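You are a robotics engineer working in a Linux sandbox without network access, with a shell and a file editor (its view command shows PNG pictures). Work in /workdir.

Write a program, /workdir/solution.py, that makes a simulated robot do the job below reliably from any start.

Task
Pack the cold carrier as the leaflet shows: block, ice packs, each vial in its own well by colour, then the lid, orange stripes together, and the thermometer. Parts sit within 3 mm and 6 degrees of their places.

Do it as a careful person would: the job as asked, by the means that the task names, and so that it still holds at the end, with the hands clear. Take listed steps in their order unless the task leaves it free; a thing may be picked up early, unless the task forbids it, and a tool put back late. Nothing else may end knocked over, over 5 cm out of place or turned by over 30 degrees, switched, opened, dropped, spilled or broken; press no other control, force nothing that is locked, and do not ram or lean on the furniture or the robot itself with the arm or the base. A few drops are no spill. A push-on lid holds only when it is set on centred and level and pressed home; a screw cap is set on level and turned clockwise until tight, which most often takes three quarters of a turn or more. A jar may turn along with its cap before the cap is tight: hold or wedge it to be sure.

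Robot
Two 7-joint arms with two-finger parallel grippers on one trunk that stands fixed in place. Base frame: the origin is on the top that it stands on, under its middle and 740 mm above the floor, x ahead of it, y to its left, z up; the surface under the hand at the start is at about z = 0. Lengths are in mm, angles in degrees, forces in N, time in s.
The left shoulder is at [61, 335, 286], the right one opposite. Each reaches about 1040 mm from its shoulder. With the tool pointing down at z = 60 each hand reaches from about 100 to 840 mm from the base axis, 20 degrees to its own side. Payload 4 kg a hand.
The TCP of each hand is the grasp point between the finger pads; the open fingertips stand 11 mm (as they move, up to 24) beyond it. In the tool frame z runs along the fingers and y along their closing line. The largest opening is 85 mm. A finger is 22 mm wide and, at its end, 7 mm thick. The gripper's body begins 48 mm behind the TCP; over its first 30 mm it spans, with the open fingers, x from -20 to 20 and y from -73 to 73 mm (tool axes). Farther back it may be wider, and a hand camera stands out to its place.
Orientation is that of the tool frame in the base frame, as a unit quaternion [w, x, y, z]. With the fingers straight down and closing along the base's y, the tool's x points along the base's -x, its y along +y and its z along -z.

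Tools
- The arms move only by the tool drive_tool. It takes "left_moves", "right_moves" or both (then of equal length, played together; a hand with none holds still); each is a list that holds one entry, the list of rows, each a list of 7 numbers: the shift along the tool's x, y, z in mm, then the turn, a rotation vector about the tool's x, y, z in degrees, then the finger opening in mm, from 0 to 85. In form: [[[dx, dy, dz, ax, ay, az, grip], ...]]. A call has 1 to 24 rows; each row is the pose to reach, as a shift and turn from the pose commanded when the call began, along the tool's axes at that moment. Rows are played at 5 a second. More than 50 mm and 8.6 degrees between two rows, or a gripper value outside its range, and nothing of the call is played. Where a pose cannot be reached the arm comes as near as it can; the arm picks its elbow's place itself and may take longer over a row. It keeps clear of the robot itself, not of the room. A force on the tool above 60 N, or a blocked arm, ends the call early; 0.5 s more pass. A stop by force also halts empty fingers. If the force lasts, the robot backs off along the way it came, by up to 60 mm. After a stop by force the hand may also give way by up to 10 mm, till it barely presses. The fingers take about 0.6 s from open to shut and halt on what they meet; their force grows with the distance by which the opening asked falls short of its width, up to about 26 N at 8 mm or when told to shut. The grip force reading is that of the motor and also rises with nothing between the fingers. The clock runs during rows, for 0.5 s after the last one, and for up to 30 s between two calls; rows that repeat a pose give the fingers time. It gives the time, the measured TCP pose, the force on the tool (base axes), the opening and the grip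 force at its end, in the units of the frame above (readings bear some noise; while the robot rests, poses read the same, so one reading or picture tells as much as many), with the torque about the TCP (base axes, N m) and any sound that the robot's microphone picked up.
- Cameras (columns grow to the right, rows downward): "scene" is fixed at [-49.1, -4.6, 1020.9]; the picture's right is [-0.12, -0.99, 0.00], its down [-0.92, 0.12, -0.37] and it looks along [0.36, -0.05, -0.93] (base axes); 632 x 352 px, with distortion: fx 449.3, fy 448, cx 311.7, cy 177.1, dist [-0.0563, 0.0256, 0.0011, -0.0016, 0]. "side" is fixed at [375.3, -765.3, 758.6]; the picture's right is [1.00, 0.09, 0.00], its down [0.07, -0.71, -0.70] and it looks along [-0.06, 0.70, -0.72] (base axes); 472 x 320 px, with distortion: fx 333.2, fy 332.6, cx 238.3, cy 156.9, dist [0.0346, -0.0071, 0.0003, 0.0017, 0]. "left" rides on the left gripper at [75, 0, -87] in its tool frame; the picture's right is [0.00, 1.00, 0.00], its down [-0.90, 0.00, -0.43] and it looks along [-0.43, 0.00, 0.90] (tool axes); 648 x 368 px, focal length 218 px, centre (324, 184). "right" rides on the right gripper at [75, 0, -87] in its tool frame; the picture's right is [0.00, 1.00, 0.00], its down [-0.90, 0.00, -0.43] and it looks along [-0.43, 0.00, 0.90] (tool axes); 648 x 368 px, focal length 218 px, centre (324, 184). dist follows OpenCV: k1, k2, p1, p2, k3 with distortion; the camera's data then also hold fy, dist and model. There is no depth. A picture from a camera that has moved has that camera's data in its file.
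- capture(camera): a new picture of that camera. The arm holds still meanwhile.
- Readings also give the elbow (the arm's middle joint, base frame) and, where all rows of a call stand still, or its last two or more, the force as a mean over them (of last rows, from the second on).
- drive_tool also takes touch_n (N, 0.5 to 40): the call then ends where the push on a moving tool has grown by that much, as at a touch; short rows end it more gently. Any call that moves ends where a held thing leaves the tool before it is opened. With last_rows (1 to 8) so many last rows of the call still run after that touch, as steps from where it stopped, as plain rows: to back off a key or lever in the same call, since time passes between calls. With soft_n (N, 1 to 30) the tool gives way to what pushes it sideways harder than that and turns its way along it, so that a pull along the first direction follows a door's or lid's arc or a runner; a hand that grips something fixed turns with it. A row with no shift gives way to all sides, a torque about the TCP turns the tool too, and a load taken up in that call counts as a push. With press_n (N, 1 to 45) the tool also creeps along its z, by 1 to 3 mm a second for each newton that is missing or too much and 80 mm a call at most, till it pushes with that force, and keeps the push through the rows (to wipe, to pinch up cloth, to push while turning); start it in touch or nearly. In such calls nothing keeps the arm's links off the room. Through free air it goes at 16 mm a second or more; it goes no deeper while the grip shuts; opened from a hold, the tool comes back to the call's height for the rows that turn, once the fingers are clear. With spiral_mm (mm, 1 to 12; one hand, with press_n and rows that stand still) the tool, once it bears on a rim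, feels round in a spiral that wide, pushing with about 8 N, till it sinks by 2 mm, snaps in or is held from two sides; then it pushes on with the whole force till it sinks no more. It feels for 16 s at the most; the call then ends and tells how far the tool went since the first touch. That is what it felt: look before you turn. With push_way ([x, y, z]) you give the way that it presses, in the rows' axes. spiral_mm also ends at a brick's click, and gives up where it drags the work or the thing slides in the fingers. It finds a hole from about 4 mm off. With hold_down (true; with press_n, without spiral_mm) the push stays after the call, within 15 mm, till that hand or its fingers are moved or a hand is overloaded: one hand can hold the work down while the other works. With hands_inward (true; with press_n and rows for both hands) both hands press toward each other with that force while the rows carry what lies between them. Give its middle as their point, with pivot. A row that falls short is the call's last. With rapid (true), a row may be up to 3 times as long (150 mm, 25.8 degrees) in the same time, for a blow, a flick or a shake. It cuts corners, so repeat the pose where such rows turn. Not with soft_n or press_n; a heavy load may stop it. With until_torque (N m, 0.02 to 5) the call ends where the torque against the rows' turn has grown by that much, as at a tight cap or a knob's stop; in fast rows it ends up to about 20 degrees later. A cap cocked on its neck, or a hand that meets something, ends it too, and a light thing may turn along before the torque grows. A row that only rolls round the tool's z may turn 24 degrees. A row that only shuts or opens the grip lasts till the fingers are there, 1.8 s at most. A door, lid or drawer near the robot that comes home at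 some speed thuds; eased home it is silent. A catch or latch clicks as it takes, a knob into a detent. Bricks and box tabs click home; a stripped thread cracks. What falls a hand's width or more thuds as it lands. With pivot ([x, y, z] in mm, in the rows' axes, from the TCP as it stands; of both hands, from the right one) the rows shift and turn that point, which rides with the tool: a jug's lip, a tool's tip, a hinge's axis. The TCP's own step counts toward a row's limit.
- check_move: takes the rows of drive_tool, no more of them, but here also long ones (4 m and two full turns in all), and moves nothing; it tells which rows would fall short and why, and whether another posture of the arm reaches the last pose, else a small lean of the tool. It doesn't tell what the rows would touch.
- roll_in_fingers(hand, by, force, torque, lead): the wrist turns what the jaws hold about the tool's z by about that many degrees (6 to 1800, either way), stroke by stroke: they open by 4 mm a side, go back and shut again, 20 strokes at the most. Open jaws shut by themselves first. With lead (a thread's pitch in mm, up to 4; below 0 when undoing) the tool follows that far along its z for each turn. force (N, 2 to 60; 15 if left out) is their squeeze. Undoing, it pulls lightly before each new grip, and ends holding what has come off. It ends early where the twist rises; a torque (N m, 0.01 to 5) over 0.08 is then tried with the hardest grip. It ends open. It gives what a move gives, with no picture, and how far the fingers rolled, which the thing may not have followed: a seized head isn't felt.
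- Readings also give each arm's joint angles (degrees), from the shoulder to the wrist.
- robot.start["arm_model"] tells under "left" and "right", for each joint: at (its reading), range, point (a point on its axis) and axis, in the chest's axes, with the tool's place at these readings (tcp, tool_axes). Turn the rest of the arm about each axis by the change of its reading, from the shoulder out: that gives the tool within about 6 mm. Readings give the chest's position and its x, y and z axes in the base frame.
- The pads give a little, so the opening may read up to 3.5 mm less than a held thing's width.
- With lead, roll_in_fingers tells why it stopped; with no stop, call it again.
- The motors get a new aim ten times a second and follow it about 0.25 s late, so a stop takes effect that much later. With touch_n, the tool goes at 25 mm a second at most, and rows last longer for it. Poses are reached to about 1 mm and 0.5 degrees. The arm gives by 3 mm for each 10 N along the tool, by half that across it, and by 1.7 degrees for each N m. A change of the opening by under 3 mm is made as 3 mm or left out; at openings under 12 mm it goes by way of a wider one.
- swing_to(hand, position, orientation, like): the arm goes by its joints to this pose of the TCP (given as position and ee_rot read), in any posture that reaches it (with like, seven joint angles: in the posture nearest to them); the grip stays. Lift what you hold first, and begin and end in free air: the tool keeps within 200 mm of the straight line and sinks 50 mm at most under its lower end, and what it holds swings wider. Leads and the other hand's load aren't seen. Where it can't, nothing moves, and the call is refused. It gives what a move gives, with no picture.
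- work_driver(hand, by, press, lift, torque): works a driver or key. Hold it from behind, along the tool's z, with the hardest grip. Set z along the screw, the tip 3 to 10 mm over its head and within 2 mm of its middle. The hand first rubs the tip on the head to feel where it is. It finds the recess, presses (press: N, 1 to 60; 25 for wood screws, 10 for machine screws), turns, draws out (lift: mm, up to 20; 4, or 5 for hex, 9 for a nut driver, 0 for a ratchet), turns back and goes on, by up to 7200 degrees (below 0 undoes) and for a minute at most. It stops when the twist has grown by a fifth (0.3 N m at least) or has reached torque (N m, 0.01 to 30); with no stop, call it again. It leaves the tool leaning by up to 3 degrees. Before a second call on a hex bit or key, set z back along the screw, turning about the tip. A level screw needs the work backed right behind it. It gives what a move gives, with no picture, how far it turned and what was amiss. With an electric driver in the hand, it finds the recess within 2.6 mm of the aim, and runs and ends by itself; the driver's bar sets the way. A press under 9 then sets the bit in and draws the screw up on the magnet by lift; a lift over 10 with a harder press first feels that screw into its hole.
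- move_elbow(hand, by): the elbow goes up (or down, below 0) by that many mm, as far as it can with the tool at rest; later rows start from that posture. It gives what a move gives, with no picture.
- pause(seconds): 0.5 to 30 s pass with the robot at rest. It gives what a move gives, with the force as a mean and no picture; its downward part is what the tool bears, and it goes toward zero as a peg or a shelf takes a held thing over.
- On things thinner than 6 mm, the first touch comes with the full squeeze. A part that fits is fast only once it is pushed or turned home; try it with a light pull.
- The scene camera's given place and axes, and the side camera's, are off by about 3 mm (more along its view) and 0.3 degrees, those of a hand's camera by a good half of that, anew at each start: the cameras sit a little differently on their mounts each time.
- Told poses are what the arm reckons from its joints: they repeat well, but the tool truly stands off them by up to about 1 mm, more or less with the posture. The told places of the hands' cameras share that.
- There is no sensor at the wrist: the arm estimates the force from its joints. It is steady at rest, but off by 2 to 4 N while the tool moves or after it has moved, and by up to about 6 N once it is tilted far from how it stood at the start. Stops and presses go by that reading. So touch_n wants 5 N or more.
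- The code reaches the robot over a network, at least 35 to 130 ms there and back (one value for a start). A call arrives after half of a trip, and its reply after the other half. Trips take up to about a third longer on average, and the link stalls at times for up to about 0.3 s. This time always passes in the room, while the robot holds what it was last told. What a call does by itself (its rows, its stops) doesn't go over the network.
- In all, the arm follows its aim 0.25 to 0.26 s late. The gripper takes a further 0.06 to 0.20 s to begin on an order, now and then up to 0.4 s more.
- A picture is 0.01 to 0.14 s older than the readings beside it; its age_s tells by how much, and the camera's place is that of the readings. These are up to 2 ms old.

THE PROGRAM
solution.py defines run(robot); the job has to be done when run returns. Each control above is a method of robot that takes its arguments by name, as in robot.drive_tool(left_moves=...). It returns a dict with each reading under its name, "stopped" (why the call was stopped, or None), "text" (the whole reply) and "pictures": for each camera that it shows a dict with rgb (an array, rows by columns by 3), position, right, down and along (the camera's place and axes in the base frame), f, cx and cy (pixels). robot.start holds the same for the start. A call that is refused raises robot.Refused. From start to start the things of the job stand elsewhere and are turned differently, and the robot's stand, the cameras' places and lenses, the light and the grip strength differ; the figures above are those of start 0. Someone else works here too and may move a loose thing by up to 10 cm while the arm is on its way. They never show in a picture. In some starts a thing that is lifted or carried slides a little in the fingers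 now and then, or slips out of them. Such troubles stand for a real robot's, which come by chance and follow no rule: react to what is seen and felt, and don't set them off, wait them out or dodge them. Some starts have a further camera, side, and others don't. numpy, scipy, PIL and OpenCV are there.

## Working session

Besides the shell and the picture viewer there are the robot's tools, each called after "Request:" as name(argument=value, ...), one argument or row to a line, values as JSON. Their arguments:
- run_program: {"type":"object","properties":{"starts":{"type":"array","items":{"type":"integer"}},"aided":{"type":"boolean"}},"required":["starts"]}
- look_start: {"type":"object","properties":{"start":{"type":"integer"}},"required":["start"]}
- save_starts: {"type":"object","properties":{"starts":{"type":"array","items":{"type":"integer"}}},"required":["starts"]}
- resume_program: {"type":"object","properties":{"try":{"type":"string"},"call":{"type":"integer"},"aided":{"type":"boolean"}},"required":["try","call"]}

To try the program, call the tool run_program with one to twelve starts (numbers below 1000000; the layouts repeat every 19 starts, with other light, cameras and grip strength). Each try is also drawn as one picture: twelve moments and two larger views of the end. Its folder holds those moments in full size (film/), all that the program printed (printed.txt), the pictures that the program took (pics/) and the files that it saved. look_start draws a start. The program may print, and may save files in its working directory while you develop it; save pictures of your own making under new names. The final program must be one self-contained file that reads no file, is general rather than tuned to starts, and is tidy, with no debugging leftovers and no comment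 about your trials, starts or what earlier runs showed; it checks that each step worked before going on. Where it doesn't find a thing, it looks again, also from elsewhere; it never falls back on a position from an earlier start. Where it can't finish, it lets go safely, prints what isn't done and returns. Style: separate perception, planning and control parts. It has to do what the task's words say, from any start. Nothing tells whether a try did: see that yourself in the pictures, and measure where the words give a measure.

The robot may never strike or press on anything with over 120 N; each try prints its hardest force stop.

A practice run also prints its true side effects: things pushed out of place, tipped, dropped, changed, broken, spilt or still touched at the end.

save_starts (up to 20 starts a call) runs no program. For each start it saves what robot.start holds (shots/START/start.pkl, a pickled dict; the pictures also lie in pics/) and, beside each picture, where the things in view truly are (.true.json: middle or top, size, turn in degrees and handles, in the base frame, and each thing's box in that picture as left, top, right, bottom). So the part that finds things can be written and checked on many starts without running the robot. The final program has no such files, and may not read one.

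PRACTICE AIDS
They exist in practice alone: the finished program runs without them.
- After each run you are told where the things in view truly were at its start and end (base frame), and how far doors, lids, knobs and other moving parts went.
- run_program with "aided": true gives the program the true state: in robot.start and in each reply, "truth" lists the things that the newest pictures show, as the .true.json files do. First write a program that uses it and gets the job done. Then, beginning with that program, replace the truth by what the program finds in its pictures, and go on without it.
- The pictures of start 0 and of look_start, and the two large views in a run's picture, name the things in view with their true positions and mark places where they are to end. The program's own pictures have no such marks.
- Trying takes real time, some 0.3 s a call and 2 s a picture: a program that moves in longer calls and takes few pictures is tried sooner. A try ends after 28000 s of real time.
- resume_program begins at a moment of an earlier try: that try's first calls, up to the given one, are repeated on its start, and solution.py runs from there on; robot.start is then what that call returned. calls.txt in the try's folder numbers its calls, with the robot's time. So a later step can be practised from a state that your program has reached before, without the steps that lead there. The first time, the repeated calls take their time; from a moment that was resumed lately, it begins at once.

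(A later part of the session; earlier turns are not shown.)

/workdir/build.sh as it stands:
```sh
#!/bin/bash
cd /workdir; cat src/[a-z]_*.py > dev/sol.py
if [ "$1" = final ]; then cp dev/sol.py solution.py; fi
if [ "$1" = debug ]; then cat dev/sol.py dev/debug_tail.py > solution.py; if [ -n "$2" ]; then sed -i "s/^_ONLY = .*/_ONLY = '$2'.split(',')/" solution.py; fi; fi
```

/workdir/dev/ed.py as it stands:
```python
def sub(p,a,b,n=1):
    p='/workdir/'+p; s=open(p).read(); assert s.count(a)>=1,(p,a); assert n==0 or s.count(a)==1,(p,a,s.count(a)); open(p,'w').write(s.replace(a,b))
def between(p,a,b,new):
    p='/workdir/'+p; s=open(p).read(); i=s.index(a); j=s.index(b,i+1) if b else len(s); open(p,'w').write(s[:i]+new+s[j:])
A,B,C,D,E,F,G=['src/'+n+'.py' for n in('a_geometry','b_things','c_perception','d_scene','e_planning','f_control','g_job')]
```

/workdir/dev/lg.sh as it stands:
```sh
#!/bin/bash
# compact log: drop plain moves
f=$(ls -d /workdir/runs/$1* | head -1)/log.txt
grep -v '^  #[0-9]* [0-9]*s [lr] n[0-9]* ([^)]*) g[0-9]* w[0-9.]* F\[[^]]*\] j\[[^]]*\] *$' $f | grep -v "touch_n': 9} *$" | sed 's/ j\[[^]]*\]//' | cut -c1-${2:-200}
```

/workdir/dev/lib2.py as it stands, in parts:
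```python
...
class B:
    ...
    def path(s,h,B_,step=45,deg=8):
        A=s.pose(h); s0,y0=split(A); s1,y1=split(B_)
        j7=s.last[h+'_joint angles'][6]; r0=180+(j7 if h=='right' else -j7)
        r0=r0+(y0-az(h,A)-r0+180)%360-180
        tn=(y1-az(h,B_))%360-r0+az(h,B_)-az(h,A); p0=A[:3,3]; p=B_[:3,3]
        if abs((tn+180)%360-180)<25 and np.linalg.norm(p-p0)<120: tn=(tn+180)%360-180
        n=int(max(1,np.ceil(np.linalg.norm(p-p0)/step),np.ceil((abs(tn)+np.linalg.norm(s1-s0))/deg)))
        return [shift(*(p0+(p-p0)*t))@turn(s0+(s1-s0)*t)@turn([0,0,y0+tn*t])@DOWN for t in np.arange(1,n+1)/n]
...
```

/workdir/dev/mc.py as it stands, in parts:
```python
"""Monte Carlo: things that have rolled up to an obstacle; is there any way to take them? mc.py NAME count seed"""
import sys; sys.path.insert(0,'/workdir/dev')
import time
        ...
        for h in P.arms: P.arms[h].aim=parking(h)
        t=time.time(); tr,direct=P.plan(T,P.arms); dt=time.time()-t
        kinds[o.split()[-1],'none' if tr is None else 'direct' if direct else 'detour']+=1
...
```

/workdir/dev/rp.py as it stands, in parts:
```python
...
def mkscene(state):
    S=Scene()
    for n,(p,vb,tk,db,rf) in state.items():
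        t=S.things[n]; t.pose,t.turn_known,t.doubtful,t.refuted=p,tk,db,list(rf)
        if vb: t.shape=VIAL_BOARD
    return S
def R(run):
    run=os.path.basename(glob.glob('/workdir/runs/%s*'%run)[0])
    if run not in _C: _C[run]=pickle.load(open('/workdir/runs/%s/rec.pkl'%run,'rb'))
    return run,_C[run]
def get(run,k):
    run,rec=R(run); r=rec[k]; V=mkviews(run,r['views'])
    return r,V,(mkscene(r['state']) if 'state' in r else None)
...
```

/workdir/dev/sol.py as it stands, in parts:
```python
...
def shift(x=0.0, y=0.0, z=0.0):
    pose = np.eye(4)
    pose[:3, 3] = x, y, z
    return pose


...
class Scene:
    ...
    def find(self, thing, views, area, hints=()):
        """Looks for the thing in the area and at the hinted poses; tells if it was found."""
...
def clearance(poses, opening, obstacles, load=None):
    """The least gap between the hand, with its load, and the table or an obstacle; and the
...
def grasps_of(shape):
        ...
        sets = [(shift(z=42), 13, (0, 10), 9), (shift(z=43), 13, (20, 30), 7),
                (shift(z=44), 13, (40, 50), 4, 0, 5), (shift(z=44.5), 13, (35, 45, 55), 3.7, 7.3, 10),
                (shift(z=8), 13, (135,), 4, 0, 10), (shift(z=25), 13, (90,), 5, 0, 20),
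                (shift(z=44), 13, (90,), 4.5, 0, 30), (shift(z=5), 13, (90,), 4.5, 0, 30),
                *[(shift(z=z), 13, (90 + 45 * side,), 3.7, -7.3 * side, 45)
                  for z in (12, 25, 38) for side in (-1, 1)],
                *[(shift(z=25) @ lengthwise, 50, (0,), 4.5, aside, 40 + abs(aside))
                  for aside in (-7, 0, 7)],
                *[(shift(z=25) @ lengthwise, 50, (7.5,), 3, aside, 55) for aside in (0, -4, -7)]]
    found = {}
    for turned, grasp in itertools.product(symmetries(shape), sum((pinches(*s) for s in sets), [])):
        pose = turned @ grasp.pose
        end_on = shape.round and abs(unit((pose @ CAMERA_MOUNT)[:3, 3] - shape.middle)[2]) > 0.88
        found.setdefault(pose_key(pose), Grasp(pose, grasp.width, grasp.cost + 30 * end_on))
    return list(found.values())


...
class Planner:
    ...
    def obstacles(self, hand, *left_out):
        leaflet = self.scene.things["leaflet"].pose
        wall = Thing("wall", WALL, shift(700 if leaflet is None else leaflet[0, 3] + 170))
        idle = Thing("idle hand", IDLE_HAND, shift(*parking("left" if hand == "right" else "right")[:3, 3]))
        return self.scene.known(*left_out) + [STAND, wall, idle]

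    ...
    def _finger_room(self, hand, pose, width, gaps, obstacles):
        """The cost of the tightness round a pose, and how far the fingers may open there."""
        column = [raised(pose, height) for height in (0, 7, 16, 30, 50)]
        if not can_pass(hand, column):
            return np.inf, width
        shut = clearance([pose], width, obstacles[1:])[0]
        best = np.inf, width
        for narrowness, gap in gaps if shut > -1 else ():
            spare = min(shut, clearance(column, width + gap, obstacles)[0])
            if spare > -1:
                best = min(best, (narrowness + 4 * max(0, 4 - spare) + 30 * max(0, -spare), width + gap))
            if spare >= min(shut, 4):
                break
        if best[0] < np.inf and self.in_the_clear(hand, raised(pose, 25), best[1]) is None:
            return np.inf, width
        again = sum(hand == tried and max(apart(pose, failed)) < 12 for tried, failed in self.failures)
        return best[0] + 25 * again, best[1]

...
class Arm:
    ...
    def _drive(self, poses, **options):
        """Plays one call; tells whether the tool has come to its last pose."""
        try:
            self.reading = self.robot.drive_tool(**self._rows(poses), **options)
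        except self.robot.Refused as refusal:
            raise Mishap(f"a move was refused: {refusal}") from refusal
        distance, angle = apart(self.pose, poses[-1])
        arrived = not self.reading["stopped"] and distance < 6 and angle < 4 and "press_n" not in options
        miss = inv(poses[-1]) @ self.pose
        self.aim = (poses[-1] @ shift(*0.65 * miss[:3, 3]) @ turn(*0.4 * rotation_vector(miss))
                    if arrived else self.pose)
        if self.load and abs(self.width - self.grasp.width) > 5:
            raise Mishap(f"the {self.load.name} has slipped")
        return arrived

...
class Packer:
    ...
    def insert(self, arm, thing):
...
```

```bash
cd /workdir/dev && export OMP_NUM_THREADS=1 OPENBLAS_NUM_THREADS=1 && cat > /tmp/e9.py <<'EOF'
import sys; sys.path.insert(0,'/workdir/dev')
from ed import *
sub(E,'''                *[(shift(z=25) @ lengthwise, 50, (7.5,), 3, aside, 55) for aside in (0, -4, -7)]]''','''                *[(shift(z=25) @ lengthwise, 50, (lean,), beyond, aside, 55)
                  for lean, beyond in ((7.5, 3), (15, 1.6)) for aside in (-3.5, -7)]]''')
sub(E,'''        shut = clearance([pose], width, obstacles[1:])[0]
''','''        shut = clearance([pose], width, [])[0]
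        shut = shut if shut <= -1 else clearance([pose], width, obstacles[1:])[0]
''')
EOF
python /tmp/e9.py && (cd .. && ./build.sh); sed -i 's/t=time.time(); tr,direct=P.plan(T,P.arms); dt=time.time()-t/t=time.time(); tr,direct=(P.planner.open_grasps(SHOULDERS,T) or None,False) if len(sys.argv)>4 else P.plan(T,P.arms); dt=time.time()-t/' mc.py; timeout 570 python mc.py "yellow vial" 70 1 q > /tmp/a.txt & (timeout 270 python mc.py "thermometer" 50 2 q; timeout 270 python mc.py block 40 2 q) > /tmp/b.txt; wait; cat /tmp/a.txt /tmp/b.txt
```

```text
4 66 second board gap 3.4 [ 130. -363.    6.] t90 axis vs obstacle 72 1s
15 71 first board gap 2.9 [131.   9.   6.] t90 axis vs obstacle 56 2s
27 64 first board gap 3.4 [ 372. -153.    6.] t90 axis vs obstacle 73 2s
42 61 second board gap 0.3 [ 196. -407.    6.] t90 axis vs obstacle 6 1s
44 71 first board gap 3.9 [195.  34.   6.] t90 axis vs obstacle 84 2s
69 64 first board gap 5.2 [ 476. -139.    6.] t90 axis vs obstacle 64 2s
yellow vial none 6 of 70 {('vial', 'detour'): 22, ('board', 'none'): 6, ('board', 'detour'): 30, ('base', 'detour'): 11, ('stand', 'detour'): 1}
21 64 leaflet gap 0.7 [ 533. -132.   24.] t180 axis vs obstacle 15 2s
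22 64 leaflet gap 0.1 [ 534. -168.   24.] t180 axis vs obstacle 88 1s
27 66 base gap 4.9 [ 205. -158.   15.] t90 axis vs obstacle 23 0s
31 77 base gap 3.6 [525. 134.  24.] t180 axis vs obstacle 48 2s
33 77 base gap 2.0 [511. 204.  24.] t180 axis vs obstacle 83 2s
41 72 base gap 3.0 [475. -89.  24.] t180 axis vs obstacle 45 2s
43 63 leaflet gap 1.8 [ 534. -119.   24.] t180 axis vs obstacle 3 2s
thermometer none 7 of 50 {('base', 'detour'): 20, ('board', 'detour'): 23, ('leaflet', 'none'): 3, ('base', 'none'): 4}
7 67 base gap 3.0 [347. 104.  20.] t180 axis vs obstacle 83 0s
9 67 base gap 2.2 [387. 102.  20.] t180 axis vs obstacle 85 0s
10 60 second board gap 4.4 [ 378. -148.   27.] t90 axis vs obstacle 7 1s
15 75 base gap 1.4 [358. 106.  20.] t180 axis vs obstacle 1 0s
21 61 base gap 2.6 [448. -70.  27.] t90 axis vs obstacle 88 0s
29 61 base gap 5.3 [ 341. -166.   20.] t180 axis vs obstacle 90 0s
block none 6 of 40 {('board', 'detour'): 9, ('base', 'detour'): 11, ('thermometer', 'detour'): 2, ('vial', 'detour'): 9, ('base', 'none'): 5, ('board', 'none'): 1, ('leaflet', 'detour'): 3}
```

```bash
cd /workdir && ./build.sh debug && for d in runs/01[4-9]*; do [ -f $d/log.txt ] && echo "$(basename $d) picks $(grep -c '^== pick' $d/log.txt) $(grep 'MISHAP' $d/log.txt | grep -o 'the .* has slipped' | sed 's/the //; s/ has slipped//' | tr '\n' ',') slid>2: $(grep -o 'foot moved \[[^]]*\]' $d/log.txt | tr -d '[]' | awk '{if (sqrt($3*$3+$5*$5)>3) n++} END {print n+0}')"; done
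```

```text
014_start0 picks 3  slid>2: 1
014_start10 picks 1  slid>2: 0
014_start11 picks 0  slid>2: 0
014_start12 picks 0  slid>2: 0
014_start2 picks 0  slid>2: 0
014_start3 picks 0  slid>2: 0
015_start10 picks 3  slid>2: 0
015_start11 picks 2  slid>2: 0
015_start12 picks 2 lid,lid,lid,lid, slid>2: 0
015_start2 picks 2 thermometer, slid>2: 0
015_start3 picks 2 thermometer, slid>2: 0
015_start9 picks 2  slid>2: 0
016_start2 picks 16  slid>2: 0
016_start3 picks 15 second ice pack, slid>2: 1
016_start9 picks 19 lid,lid,lid,lid,lid,lid,lid,lid,lid,lid,lid,lid,lid,lid,lid,lid,lid,lid,lid, slid>2: 2
017_start10 picks 13  slid>2: 0
017_start11 picks 12  slid>2: 1
017_start12 picks 14  slid>2: 0
017_start13 picks 11  slid>2: 0
017_start4 picks 14 white vial, slid>2: 3
017_start9 picks 14  slid>2: 0
018_start88 picks 14  slid>2: 3
018_start90 picks 11  slid>2: 1
018_start92 picks 15 block,first ice pack, slid>2: 0
018_start93 picks 11  slid>2: 0
018_start94 picks 13  slid>2: 0
018_start96 picks 11  slid>2: 1
019_start100 picks 3  slid>2: 0
019_start101 picks 8 yellow vial,yellow vial, slid>2: 0
019_start102 picks 11  slid>2: 0
019_start103 picks 11  slid>2: 0
019_start110 picks 11  slid>2: 0
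019_start95 picks 11  slid>2: 0
```

Request:
run_program(
  starts=[100,101,104,105,106,107,108,109,111],
  aided=true,
)

```text
start 100: the program ran to its end; ended at 527 s after 367 calls; force stops 0; side effects: none; picture: runs/024_start100/film.png
truly, at the start (base frame, mm): cold carrier base middle [390.0, -51.0, 26.0], turned 25.0 degrees; cold block middle [440.0, -238.0, 37.0], turned -44.0 degrees; cold carrier lid middle [448.0, 211.0, 63.0], turned -92.0 degrees; frozen vial middle [362.0, -233.0, 29.0], turned -90.0 degrees; frozen vial middle [362.0, -308.0, 29.0], turned -90.0 degrees; frozen vial middle [396.0, -479.0, 25.0], turned -11.0 degrees; frozen vial middle [297.0, -233.0, 29.0], turned -90.0 degrees; frozen vial middle [297.0, -308.0, 29.0], turned -90.0 degrees; frozen vial middle [359.0, -471.0, 25.0], turned 147.0 degrees; ice pack middle [309.0, 266.0, 37.0], turned -92.0 degrees; ice pack middle [306.0, 166.0, 37.0], turned -92.0 degrees; dial thermometer middle [462.0, -383.0, 28.0], turned -90.0 degrees; ice pack board middle [388.0, 213.0, 8.0], turned -92.0 degrees; cold carrier leaflet middle [644.0, -50.0, 133.0], turned -90.0 degrees; vial board middle [387.0, -308.0, 19.0], turned -90.0 degrees
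truly, at the end (base frame, mm): cold carrier base middle [390.0, -51.0, 26.0], turned 25.0 degrees; cold block middle [390.0, -51.0, 45.0], turned 25.0 degrees; cold carrier lid middle [391.0, -52.0, 89.0], turned 25.0 degrees; frozen vial middle [396.0, -63.0, 65.0], turned -75.0 degrees; frozen vial middle [427.0, -49.0, 65.0], turned -54.0 degrees; frozen vial middle [354.0, -53.0, 65.0], turned 59.0 degrees; frozen vial middle [384.0, -39.0, 65.0], turned -76.0 degrees; frozen vial middle [415.0, -24.0, 65.0], turned -53.0 degrees; frozen vial middle [365.0, -78.0, 65.0], turned -159.0 degrees; ice pack middle [328.0, -81.0, 49.0], turned -155.0 degrees; ice pack middle [451.0, -22.0, 49.0], turned -155.0 degrees; dial thermometer middle [427.0, 3.0, 102.0], turned 24.0 degrees; teal t-shirt middle [404.0, 480.0, 49.0], its own corners (two of the hem, then the upper outer ends) [[413.0, 387.0, 10.0], [385.0, 490.0, 7.0], [534.0, 399.0, 17.0], [344.0, 412.0, 6.0]], the middle of its top edge [436.0, 589.0, 10.0], 12% lying open; laundry basket middle [427.0, 488.0, 43.0], turned 0.0 degrees; vial board middle [387.0, -308.0, 19.0], turned -90.0 degrees
The carrier is packed.
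calls 367 time 527.1 cpu 141

start 101: the simulator could not run this start; take another

start 104: the program ran to its end; ended at 285 s after 202 calls; force stops 0; side effects: none; picture: runs/024_start104/film.png
truly, at the start (base frame, mm): cold carrier base middle [189.0, -48.0, 26.0], turned 46.0 degrees; cold block middle [376.0, -215.0, 37.0], turned 12.0 degrees; cold carrier lid middle [367.0, 237.0, 63.0], turned 0.0 degrees; frozen vial middle [262.0, -233.0, 29.0], turned -90.0 degrees; frozen vial middle [262.0, -308.0, 29.0], turned -90.0 degrees; frozen vial middle [262.0, -383.0, 29.0], turned -90.0 degrees; frozen vial middle [197.0, -233.0, 29.0], turned -90.0 degrees; frozen vial middle [139.0, -347.0, 25.0], turned 113.0 degrees; frozen vial middle [225.0, -474.0, 25.0], turned -148.0 degrees; ice pack middle [207.0, 258.0, 37.0], turned -90.0 degrees; ice pack middle [207.0, 158.0, 37.0], turned -90.0 degrees; dial thermometer middle [483.0, -307.0, 24.0], turned 48.0 degrees; cold carrier leaflet middle [544.0, -50.0, 133.0], turned -90.0 degrees; vial board middle [287.0, -308.0, 19.0], turned -90.0 degrees; ice pack board middle [287.0, 208.0, 8.0], turned -90.0 degrees
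truly, at the end (base frame, mm): cold carrier base middle [189.0, -48.0, 26.0], turned 46.0 degrees; cold block middle [189.0, -47.0, 45.0], turned 46.0 degrees; cold carrier lid middle [367.0, 237.0, 63.0], turned 0.0 degrees; frozen vial middle [262.0, -233.0, 29.0], turned -90.0 degrees; frozen vial middle [262.0, -308.0, 29.0], turned -90.0 degrees; frozen vial middle [156.0, -61.0, 65.0], turned -4.0 degrees; frozen vial middle [179.0, -38.0, 65.0], turned -89.0 degrees; frozen vial middle [139.0, -347.0, 25.0], turned 113.0 degrees; frozen vial middle [225.0, -474.0, 25.0], turned -148.0 degrees; ice pack middle [236.0, 1.0, 49.0], turned -134.0 degrees; ice pack middle [141.0, -96.0, 49.0], turned -134.0 degrees; dial thermometer middle [483.0, -307.0, 24.0], turned 48.0 degrees; teal t-shirt middle [304.0, 480.0, 49.0], its own corners (two of the hem, then the upper outer ends) [[313.0, 387.0, 10.0], [285.0, 490.0, 7.0], [434.0, 399.0, 17.0], [244.0, 412.0, 6.0]], the middle of its top edge [336.0, 589.0, 10.0], 12% lying open; laundry basket middle [327.0, 488.0, 43.0], turned 0.0 degrees; vial board middle [287.0, -308.0, 19.0], turned -90.0 degrees
Stopped: the white vial can't be taken where it is. Not done: white vial, yellow vial, black vial, blue vial, lid, thermometer.
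calls 202 time 285.4 cpu 122

start 105: the program ran to its end; ended at 621 s after 396 calls; force stops 0; side effects: none; picture: runs/024_start105/film.png
truly, at the start (base frame, mm): cold carrier base middle [373.0, 193.0, 26.0], turned -7.0 degrees; cold block middle [455.0, -27.0, 37.0], turned 118.0 degrees; cold carrier lid middle [497.0, 452.0, 63.0], turned -178.0 degrees; frozen vial middle [353.0, -31.0, 29.0], turned -89.0 degrees; frozen vial middle [354.0, -106.0, 29.0], turned -89.0 degrees; frozen vial middle [417.0, -255.0, 25.0], turned -22.0 degrees; frozen vial middle [288.0, -32.0, 29.0], turned -89.0 degrees; frozen vial middle [289.0, -107.0, 29.0], turned -89.0 degrees; frozen vial middle [364.0, -259.0, 25.0], turned -147.0 degrees; ice pack middle [300.0, 470.0, 37.0], turned -90.0 degrees; ice pack middle [301.0, 370.0, 37.0], turned -90.0 degrees; dial thermometer middle [595.0, -79.0, 16.0], turned -86.0 degrees; vial board middle [379.0, -106.0, 19.0], turned -89.0 degrees; ice pack board middle [380.0, 421.0, 8.0], turned -90.0 degrees; cold carrier leaflet middle [644.0, 150.0, 133.0], turned -90.0 degrees; teal t-shirt middle [404.0, 680.0, 49.0], its own corners (two of the hem, then the upper outer ends) [[413.0, 587.0, 10.0], [385.0, 690.0, 7.0], [534.0, 599.0, 17.0], [344.0, 612.0, 6.0]], the middle of its top edge [436.0, 789.0, 10.0], 12% lying open
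truly, at the end (base frame, mm): cold carrier base middle [373.0, 193.0, 26.0], turned -7.0 degrees; cold block middle [374.0, 194.0, 45.0], turned 173.0 degrees; cold carrier lid middle [372.0, 192.0, 89.0], turned -7.0 degrees; frozen vial middle [372.0, 180.0, 65.0], turned -85.0 degrees; frozen vial middle [407.0, 176.0, 65.0], turned -80.0 degrees; frozen vial middle [342.0, 211.0, 65.0], turned 27.0 degrees; frozen vial middle [376.0, 207.0, 65.0], turned -57.0 degrees; frozen vial middle [410.0, 203.0, 65.0], turned -53.0 degrees; frozen vial middle [338.0, 184.0, 65.0], turned -108.0 degrees; ice pack middle [440.0, 185.0, 49.0], turned 173.0 degrees; ice pack middle [306.0, 202.0, 49.0], turned 173.0 degrees; dial thermometer middle [432.0, 219.0, 102.0], turned -6.0 degrees; teal t-shirt middle [404.0, 680.0, 49.0], its own corners (two of the hem, then the upper outer ends) [[413.0, 587.0, 10.0], [385.0, 690.0, 7.0], [534.0, 599.0, 17.0], [344.0, 612.0, 6.0]], the middle of its top edge [436.0, 789.0, 10.0], 12% lying open; laundry basket middle [427.0, 688.0, 43.0], turned 0.0 degrees; ice pack board middle [380.0, 421.0, 8.0], turned -90.0 degrees
The carrier is packed.
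calls 396 time 621.4 cpu 145

start 106: the simulator could not run this start; take another

start 107: the simulator could not run this start; take another

start 108: the simulator could not run this start; take another

start 109: the program ran to its end; ended at 554 s after 372 calls; force stops 0; side effects: none; picture: runs/024_start109/film.png
truly, at the start (base frame, mm): cold carrier base middle [189.0, 149.0, 26.0], turned 99.0 degrees; cold block middle [397.0, -82.0, 37.0], turned -76.0 degrees; cold carrier lid middle [347.0, 408.0, 63.0], turned -90.0 degrees; frozen vial middle [262.0, -33.0, 29.0], turned -90.0 degrees; frozen vial middle [262.0, -108.0, 29.0], turned -90.0 degrees; frozen vial middle [262.0, -183.0, 29.0], turned -90.0 degrees; frozen vial middle [197.0, -33.0, 29.0], turned -90.0 degrees; frozen vial middle [197.0, -108.0, 29.0], turned -90.0 degrees; frozen vial middle [76.0, -186.0, 25.0], turned 153.0 degrees; ice pack middle [207.0, 458.0, 37.0], turned -90.0 degrees; ice pack middle [207.0, 358.0, 37.0], turned -90.0 degrees; dial thermometer middle [362.0, -183.0, 28.0], turned -90.0 degrees; teal t-shirt middle [304.0, 680.0, 49.0], its own corners (two of the hem, then the upper outer ends) [[313.0, 587.0, 10.0], [285.0, 690.0, 7.0], [434.0, 599.0, 17.0], [244.0, 612.0, 6.0]], the middle of its top edge [336.0, 789.0, 10.0], 12% lying open; cold carrier leaflet middle [544.0, 150.0, 133.0], turned -90.0 degrees; laundry basket middle [327.0, 688.0, 43.0], turned 0.0 degrees; vial board middle [287.0, -108.0, 19.0], turned -90.0 degrees
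truly, at the end (base frame, mm): cold carrier base middle [189.0, 149.0, 26.0], turned 99.0 degrees; cold block middle [189.0, 149.0, 45.0], turned -81.0 degrees; cold carrier lid middle [188.0, 148.0, 89.0], turned 99.0 degrees; frozen vial middle [203.0, 152.0, 65.0], turned -95.0 degrees; frozen vial middle [197.0, 185.0, 65.0], turned -70.0 degrees; frozen vial middle [180.0, 113.0, 65.0], turned -85.0 degrees; frozen vial middle [174.0, 147.0, 65.0], turned -82.0 degrees; frozen vial middle [170.0, 180.0, 65.0], turned -75.0 degrees; frozen vial middle [208.0, 117.0, 65.0], turned 173.0 degrees; ice pack middle [178.0, 215.0, 49.0], turned -81.0 degrees; ice pack middle [199.0, 81.0, 49.0], turned -81.0 degrees; dial thermometer middle [146.0, 197.0, 102.0], turned 100.0 degrees; teal t-shirt middle [304.0, 680.0, 49.0], its own corners (two of the hem, then the upper outer ends) [[313.0, 587.0, 10.0], [285.0, 690.0, 7.0], [434.0, 599.0, 17.0], [244.0, 612.0, 6.0]], the middle of its top edge [336.0, 789.0, 10.0], 12% lying open; laundry basket middle [327.0, 688.0, 43.0], turned 0.0 degrees; ice pack board middle [287.0, 408.0, 8.0], turned -90.0 degrees
The carrier is packed.
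calls 372 time 553.6 cpu 127

start 111: the program ran to its end; ended at 466 s after 305 calls; force stops 0; side effects: none; picture: runs/024_start111/film.png
truly, at the start (base frame, mm): cold carrier base middle [395.0, -67.0, 26.0], turned -4.0 degrees; cold block middle [468.0, -281.0, 37.0], turned -76.0 degrees; cold carrier lid middle [447.0, 208.0, 63.0], turned -90.0 degrees; frozen vial middle [353.0, -227.0, 29.0], turned -90.0 degrees; frozen vial middle [353.0, -302.0, 29.0], turned -90.0 degrees; frozen vial middle [353.0, -377.0, 29.0], turned -90.0 degrees; frozen vial middle [288.0, -227.0, 29.0], turned -90.0 degrees; frozen vial middle [288.0, -302.0, 29.0], turned -90.0 degrees; frozen vial middle [330.0, -447.0, 25.0], turned 141.0 degrees; ice pack middle [307.0, 258.0, 37.0], turned -90.0 degrees; ice pack middle [307.0, 158.0, 37.0], turned -90.0 degrees; dial thermometer middle [567.0, -433.0, 24.0], turned 55.0 degrees; cold carrier leaflet middle [644.0, -50.0, 133.0], turned -90.0 degrees; ice pack board middle [387.0, 208.0, 8.0], turned -90.0 degrees; vial board middle [378.0, -302.0, 19.0], turned -90.0 degrees
truly, at the end (base frame, mm): cold carrier base middle [395.0, -67.0, 26.0], turned -4.0 degrees; cold block middle [396.0, -66.0, 45.0], turned -4.0 degrees; cold carrier lid middle [447.0, 208.0, 63.0], turned -90.0 degrees; frozen vial middle [396.0, -79.0, 65.0], turned -64.0 degrees; frozen vial middle [430.0, -83.0, 65.0], turned -82.0 degrees; frozen vial middle [363.0, -50.0, 65.0], turned -58.0 degrees; frozen vial middle [398.0, -51.0, 65.0], turned -70.0 degrees; frozen vial middle [432.0, -54.0, 65.0], turned -73.0 degrees; frozen vial middle [361.0, -77.0, 65.0], turned -117.0 degrees; ice pack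 middle [464.0, -71.0, 49.0], turned 176.0 degrees; ice pack middle [327.0, -61.0, 49.0], turned 176.0 degrees; dial thermometer middle [567.0, -433.0, 24.0], turned 55.0 degrees; teal t-shirt middle [404.0, 480.0, 49.0], its own corners (two of the hem, then the upper outer ends) [[413.0, 387.0, 10.0], [385.0, 490.0, 7.0], [534.0, 399.0, 17.0], [344.0, 412.0, 6.0]], the middle of its top edge [436.0, 589.0, 10.0], 12% lying open; laundry basket middle [427.0, 488.0, 43.0], turned 0.0 degrees; vial board middle [378.0, -302.0, 19.0], turned -90.0 degrees
Stopped: the black vial can't be taken where it is. Not done: black vial, lid, thermometer.
calls 305 time 466.4 cpu 124
```

```bash
cd /workdir/dev; ls ../runs | tail -12; for s in 101 106 107 108; do ls ../runs/024_start$s 2>/dev/null | tr '\n' ' '; tail -2 ../runs/024_start$s/log.txt 2>/dev/null | cut -c1-150; done; ./lg.sh 024_start104 165 | grep -E 'white|MISH|==' | tail -8; ./lg.sh 024_start111 165 | sed -n '/carry_out black/,$p'
```

```text
019_start103
019_start110
019_start95
024_start100
024_start101
024_start104
024_start105
024_start106
024_start107
024_start108
024_start109
024_start111
log.txt pics printed.txt solution.py find[9] red vial ok 0.61/0.38 hint 0.00 [297.2,-232.2,29.0 t0.0 y0.8] err(0.2,0.8,0.0) true t0 y-90.0  1.2s
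find[10] yellow vial ok 0.42/-0.01 hint 0.00 [320.9,-447.0,25.7 t0.0 y-0.2] err(0.9,1.0,0.7) true t0 y-157.0  0.9s
log.txt pics printed.txt solution.py find[6] first ice pack ok 0.66/0.62 hint 0.00 [305.4,137.2,36.3 t0.7 y-85.4] err(0.4,0.2,-0.7) true t0 y-85.0  2.7s
find[7] second ice pack ok 0.62/0.03 hint 0.00 [297.1,237.1,36.5 t1.1 y94.9] err(0.1,0.1,-0.5) true t0 y-85.0  2.9s
log.txt pics printed.txt solution.py find[10] yellow vial ok 0.56/0.40 hint 0.00 [298.2,-183.1,29.1 t0.0 y-8.4] err(1.2,-0.1,0.1) true t0 y-90.0  1.2s
find[11] black vial ok 0.56/0.33 hint 0.00 [363.3,-33.0,29.1 t0.0 y7.8] err(1.3,0.0,0.1) true t0 y-90.0  4.2s
log.txt pics printed.txt solution.py find[10] yellow vial ok 0.56/-0.00 hint 0.00 [177.4,-430.7,25.7 t0.0 y-8.1] err(0.4,0.3,0.7) true t0 y128.0  0.8s
find[11] black vial ok 0.65/0.38 hint 0.00 [362.4,-232.8,29.0 t0.0 y12.2] err(0.4,0.2,0.0) true t0 y-90.0  4.2s
== carry_out red vial
== inspect left red vial 
== pick left red vial c24 pick(197.1,-233.7,60.8 l0 y90) place(179.1,-37.1,97.7 l0 y91) o35/27
== insert left red vial
== let_go left 
== verify left red vial
== carry_out white vial
== leave 
== carry_out black vial
== inspect right black vial 
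find[50] black vial ok 0.64/0.13 hint 0.64 [352.7,-226.0,28.2 t0.0 y0.3] err(-0.3,1.0,-0.8) true t0 y-90.0  1.2s
== pick right black vial c28 pick(352.7,-226.0,59.8 l0 y-135) place(394.5,-78.4,97.4 l0 y-94) o35/22
== insert right black vial
load[51] kept 0.42 slid 0.42 foot moved [-0.8 -0.1 -1.3] turn [ 0.  -1.1  0. ] [394.0,-78.6,118.2 t1.3 y25.8] err(-0.0,1.4,0.2) true t1 y-64.0 0.1s
find[52] base ok 0.52/0.27 hint 0.52 [395.6,-64.6,26.8 t0.4 y-4.2] err(0.6,2.4,0.8) true t0 y-4.0  0.7s
block [396.0,-65.0,45.7 t0.4 y-4.3] err(0.0,1.0,0.7) true t0 y-4.0 vs seat 0.71 0.06
   place (395.0,-78.8,96.1 l1 y-109)
  #262 398s r n6 (395.2,-79.5,134.5 l1 y-109) g0 w13.3 F[2, -1, 0] {'touch_n': 7}
  #263 399s r n4 (395.6,-78.7,125.6 l1 y-109) g0 w13.3 F[2, -1, 0] {'touch_n': 7}
  #264 403s r n15 (395.2,-78.3,95.2 l1 y-109) g0 w13.3 F[1, 0, 1] {'touch_n': 7} STOP row 14 (right hand): touch
== let_go right 
== verify right black vial
find[53] base ok 0.56/0.31 hint 0.53 [395.3,-64.6,27.7 t0.4 y-4.2] err(0.3,2.4,1.7) true t0 y-4.0  0.6s
find[54] black vial ok 0.35/0.00 hint 0.35 [394.7,-76.9,64.4 t3.7 y118.2] err(-1.3,2.1,-0.6) true t0 y-64.0 DOUBT  0.1s
== carry_out blue vial
== inspect right blue vial 
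find[55] blue vial ok 0.65/0.00 hint 0.64 [352.8,-301.3,28.2 t0.0 y-5.5] err(-0.2,0.7,-0.8) true t0 y-90.0  0.4s
== pick right blue vial c25 pick(352.8,-301.3,59.8 l0 y-155) place(428.6,-80.9,98.7 l0 y-94) o35/27
== insert right blue vial
load[56] kept 0.45 slid 0.45 foot moved [-0.5  0.  -1.5] turn [-0.  -0.7 -0. ] [428.6,-81.3,119.5 t1.1 y25.9] err(-0.4,0.7,0.5) true t1 y-58.0 0.1s
find[57] base ok 0.58/0.31 hint 0.58 [395.5,-65.3,26.5 t0.5 y-4.1] err(0.5,1.7,0.5) true t0 y-4.0  0.7s
block [396.2,-65.3,45.7 t0.5 y-4.2] err(0.2,0.7,0.7) true t0 y-4.0 vs seat 0.64 0.10
   place (428.9,-81.6,96.9 l0 y-124)
  #290 439s r n6 (429.2,-81.3,135.3 l0 y-124) g0 w13.3 F[2, 0, 0] {'touch_n': 7}
  #291 440s r n4 (429.3,-81.8,126.4 l0 y-125) g0 w13.3 F[2, 0, 1] {'touch_n': 7}
  #292 444s r n15 (429.1,-82.0,95.3 l0 y-125) g0 w13.3 F[2, 0, 0] {'touch_n': 7} STOP row 14 (right hand): touch
== let_go right 
== verify right blue vial
find[58] base ok 0.57/0.35 hint 0.57 [395.4,-64.8,27.2 t0.6 y-4.1] err(0.4,2.2,1.2) true t0 y-4.0  0.5s
find[59] blue vial ok 0.48/0.00 hint 0.48 [429.7,-81.4,66.7 t0.0 y25.5] err(-0.3,1.6,1.7) true t0 y-82.0  0.1s
== carry_out black vial
== inspect right black vial 
find[60] black vial ok 0.46/0.29 hint 0.46 [398.2,-75.3,57.0 t14.9 y51.7] err(2.2,3.7,-8.0) true t0 y-64.0  0.5s
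== leave 
```

```bash
cd /workdir/dev && free -m; cat /sys/fs/cgroup/memory.max /sys/fs/cgroup/memory.peak /sys/fs/cgroup/memory.events 2>/dev/null; for s in 101 106 107 108; do cat ../runs/024_start$s/printed.txt | tail -3; stat -c '%y' ../runs/024_start$s/log.txt; done; dmesg 2>/dev/null | tail -5; export OMP_NUM_THREADS=1 OPENBLAS_NUM_THREADS=1; cat > mem.py <<'EOF'
from rp import *
import resource,tracemalloc
run,rec=R(sys.argv[1]); rec=rec
r,V,S=get(run,0); print('views',resource.getrusage(0).ru_maxrss>>10)
tracemalloc.start()
for k in range(15):
    r=rec[k]; S=mkscene(r['state']); th=S.things[r['name']]; tracemalloc.reset_peak(); t=time.time(); S.find(th,V,r['area']); print(r['name'],[x>>20 for x in tracemalloc.get_traced_memory()],resource.getrusage(0).ru_maxrss>>10,'%.1fs'%(time.time()-t),end='; ')
EOF
python mem.py 024_start105
```

```text
               total        used        free      shared  buff/cache   available
Mem:            3984         349        3604          13         256        3634
Swap:              0           0           0
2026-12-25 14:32:57.905934188 +0000
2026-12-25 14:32:57.769934183 +0000
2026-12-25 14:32:54.157934051 +0000
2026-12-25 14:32:53.465934026 +0000
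views 304
base [85, 209] 501 2.5s; leaflet [96, 233] 526 1.3s; lid [118, 253] 548 3.4s; first board [120, 265] 560 3.6s; second board [120, 264] 560 3.5s; block [131, 246] 560 4.7s; first ice pack [142, 252] 561 3.5s; second ice pack [142, 243] 561 3.5s; green vial [153, 231] 562 1.8s; red vial [164, 240] 562 2.6s; yellow vial [175, 249] 562 1.9s; black vial [186, 286] 581 8.5s; blue vial [197, 289] 594 10.7s; thermometer [197, 341] 651 16.5s; white vial [197, 290] 651 11.6s; 
```

```bash
cd /workdir && ls && wc -l src/* && cat build.sh && ls runs | tail -20
```

```text
build.sh
dev
pics
runs
shots
solution.py
src
start0
view
   154 src/a_geometry.py
   128 src/b_things.py
   486 src/c_perception.py
   378 src/d_scene.py
   425 src/e_planning.py
   130 src/f_control.py
   380 src/g_job.py
  2081 total
#!/bin/bash
cd /workdir; cat src/[a-z]_*.py > dev/sol.py
if [ "$1" = final ]; then cp dev/sol.py solution.py; fi
if [ "$1" = debug ]; then cat dev/sol.py dev/debug_tail.py > solution.py; if [ -n "$2" ]; then sed -i "s/^_ONLY = .*/_ONLY = '$2'.split(',')/" solution.py; fi; fi
018_start90
018_start92
018_start93
018_start94
018_start96
019_start100
019_start101
019_start102
019_start103
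019_start110
019_start95
024_start100
024_start101
024_start104
024_start105
024_start106
024_start107
024_start108
024_start109
024_start111
```

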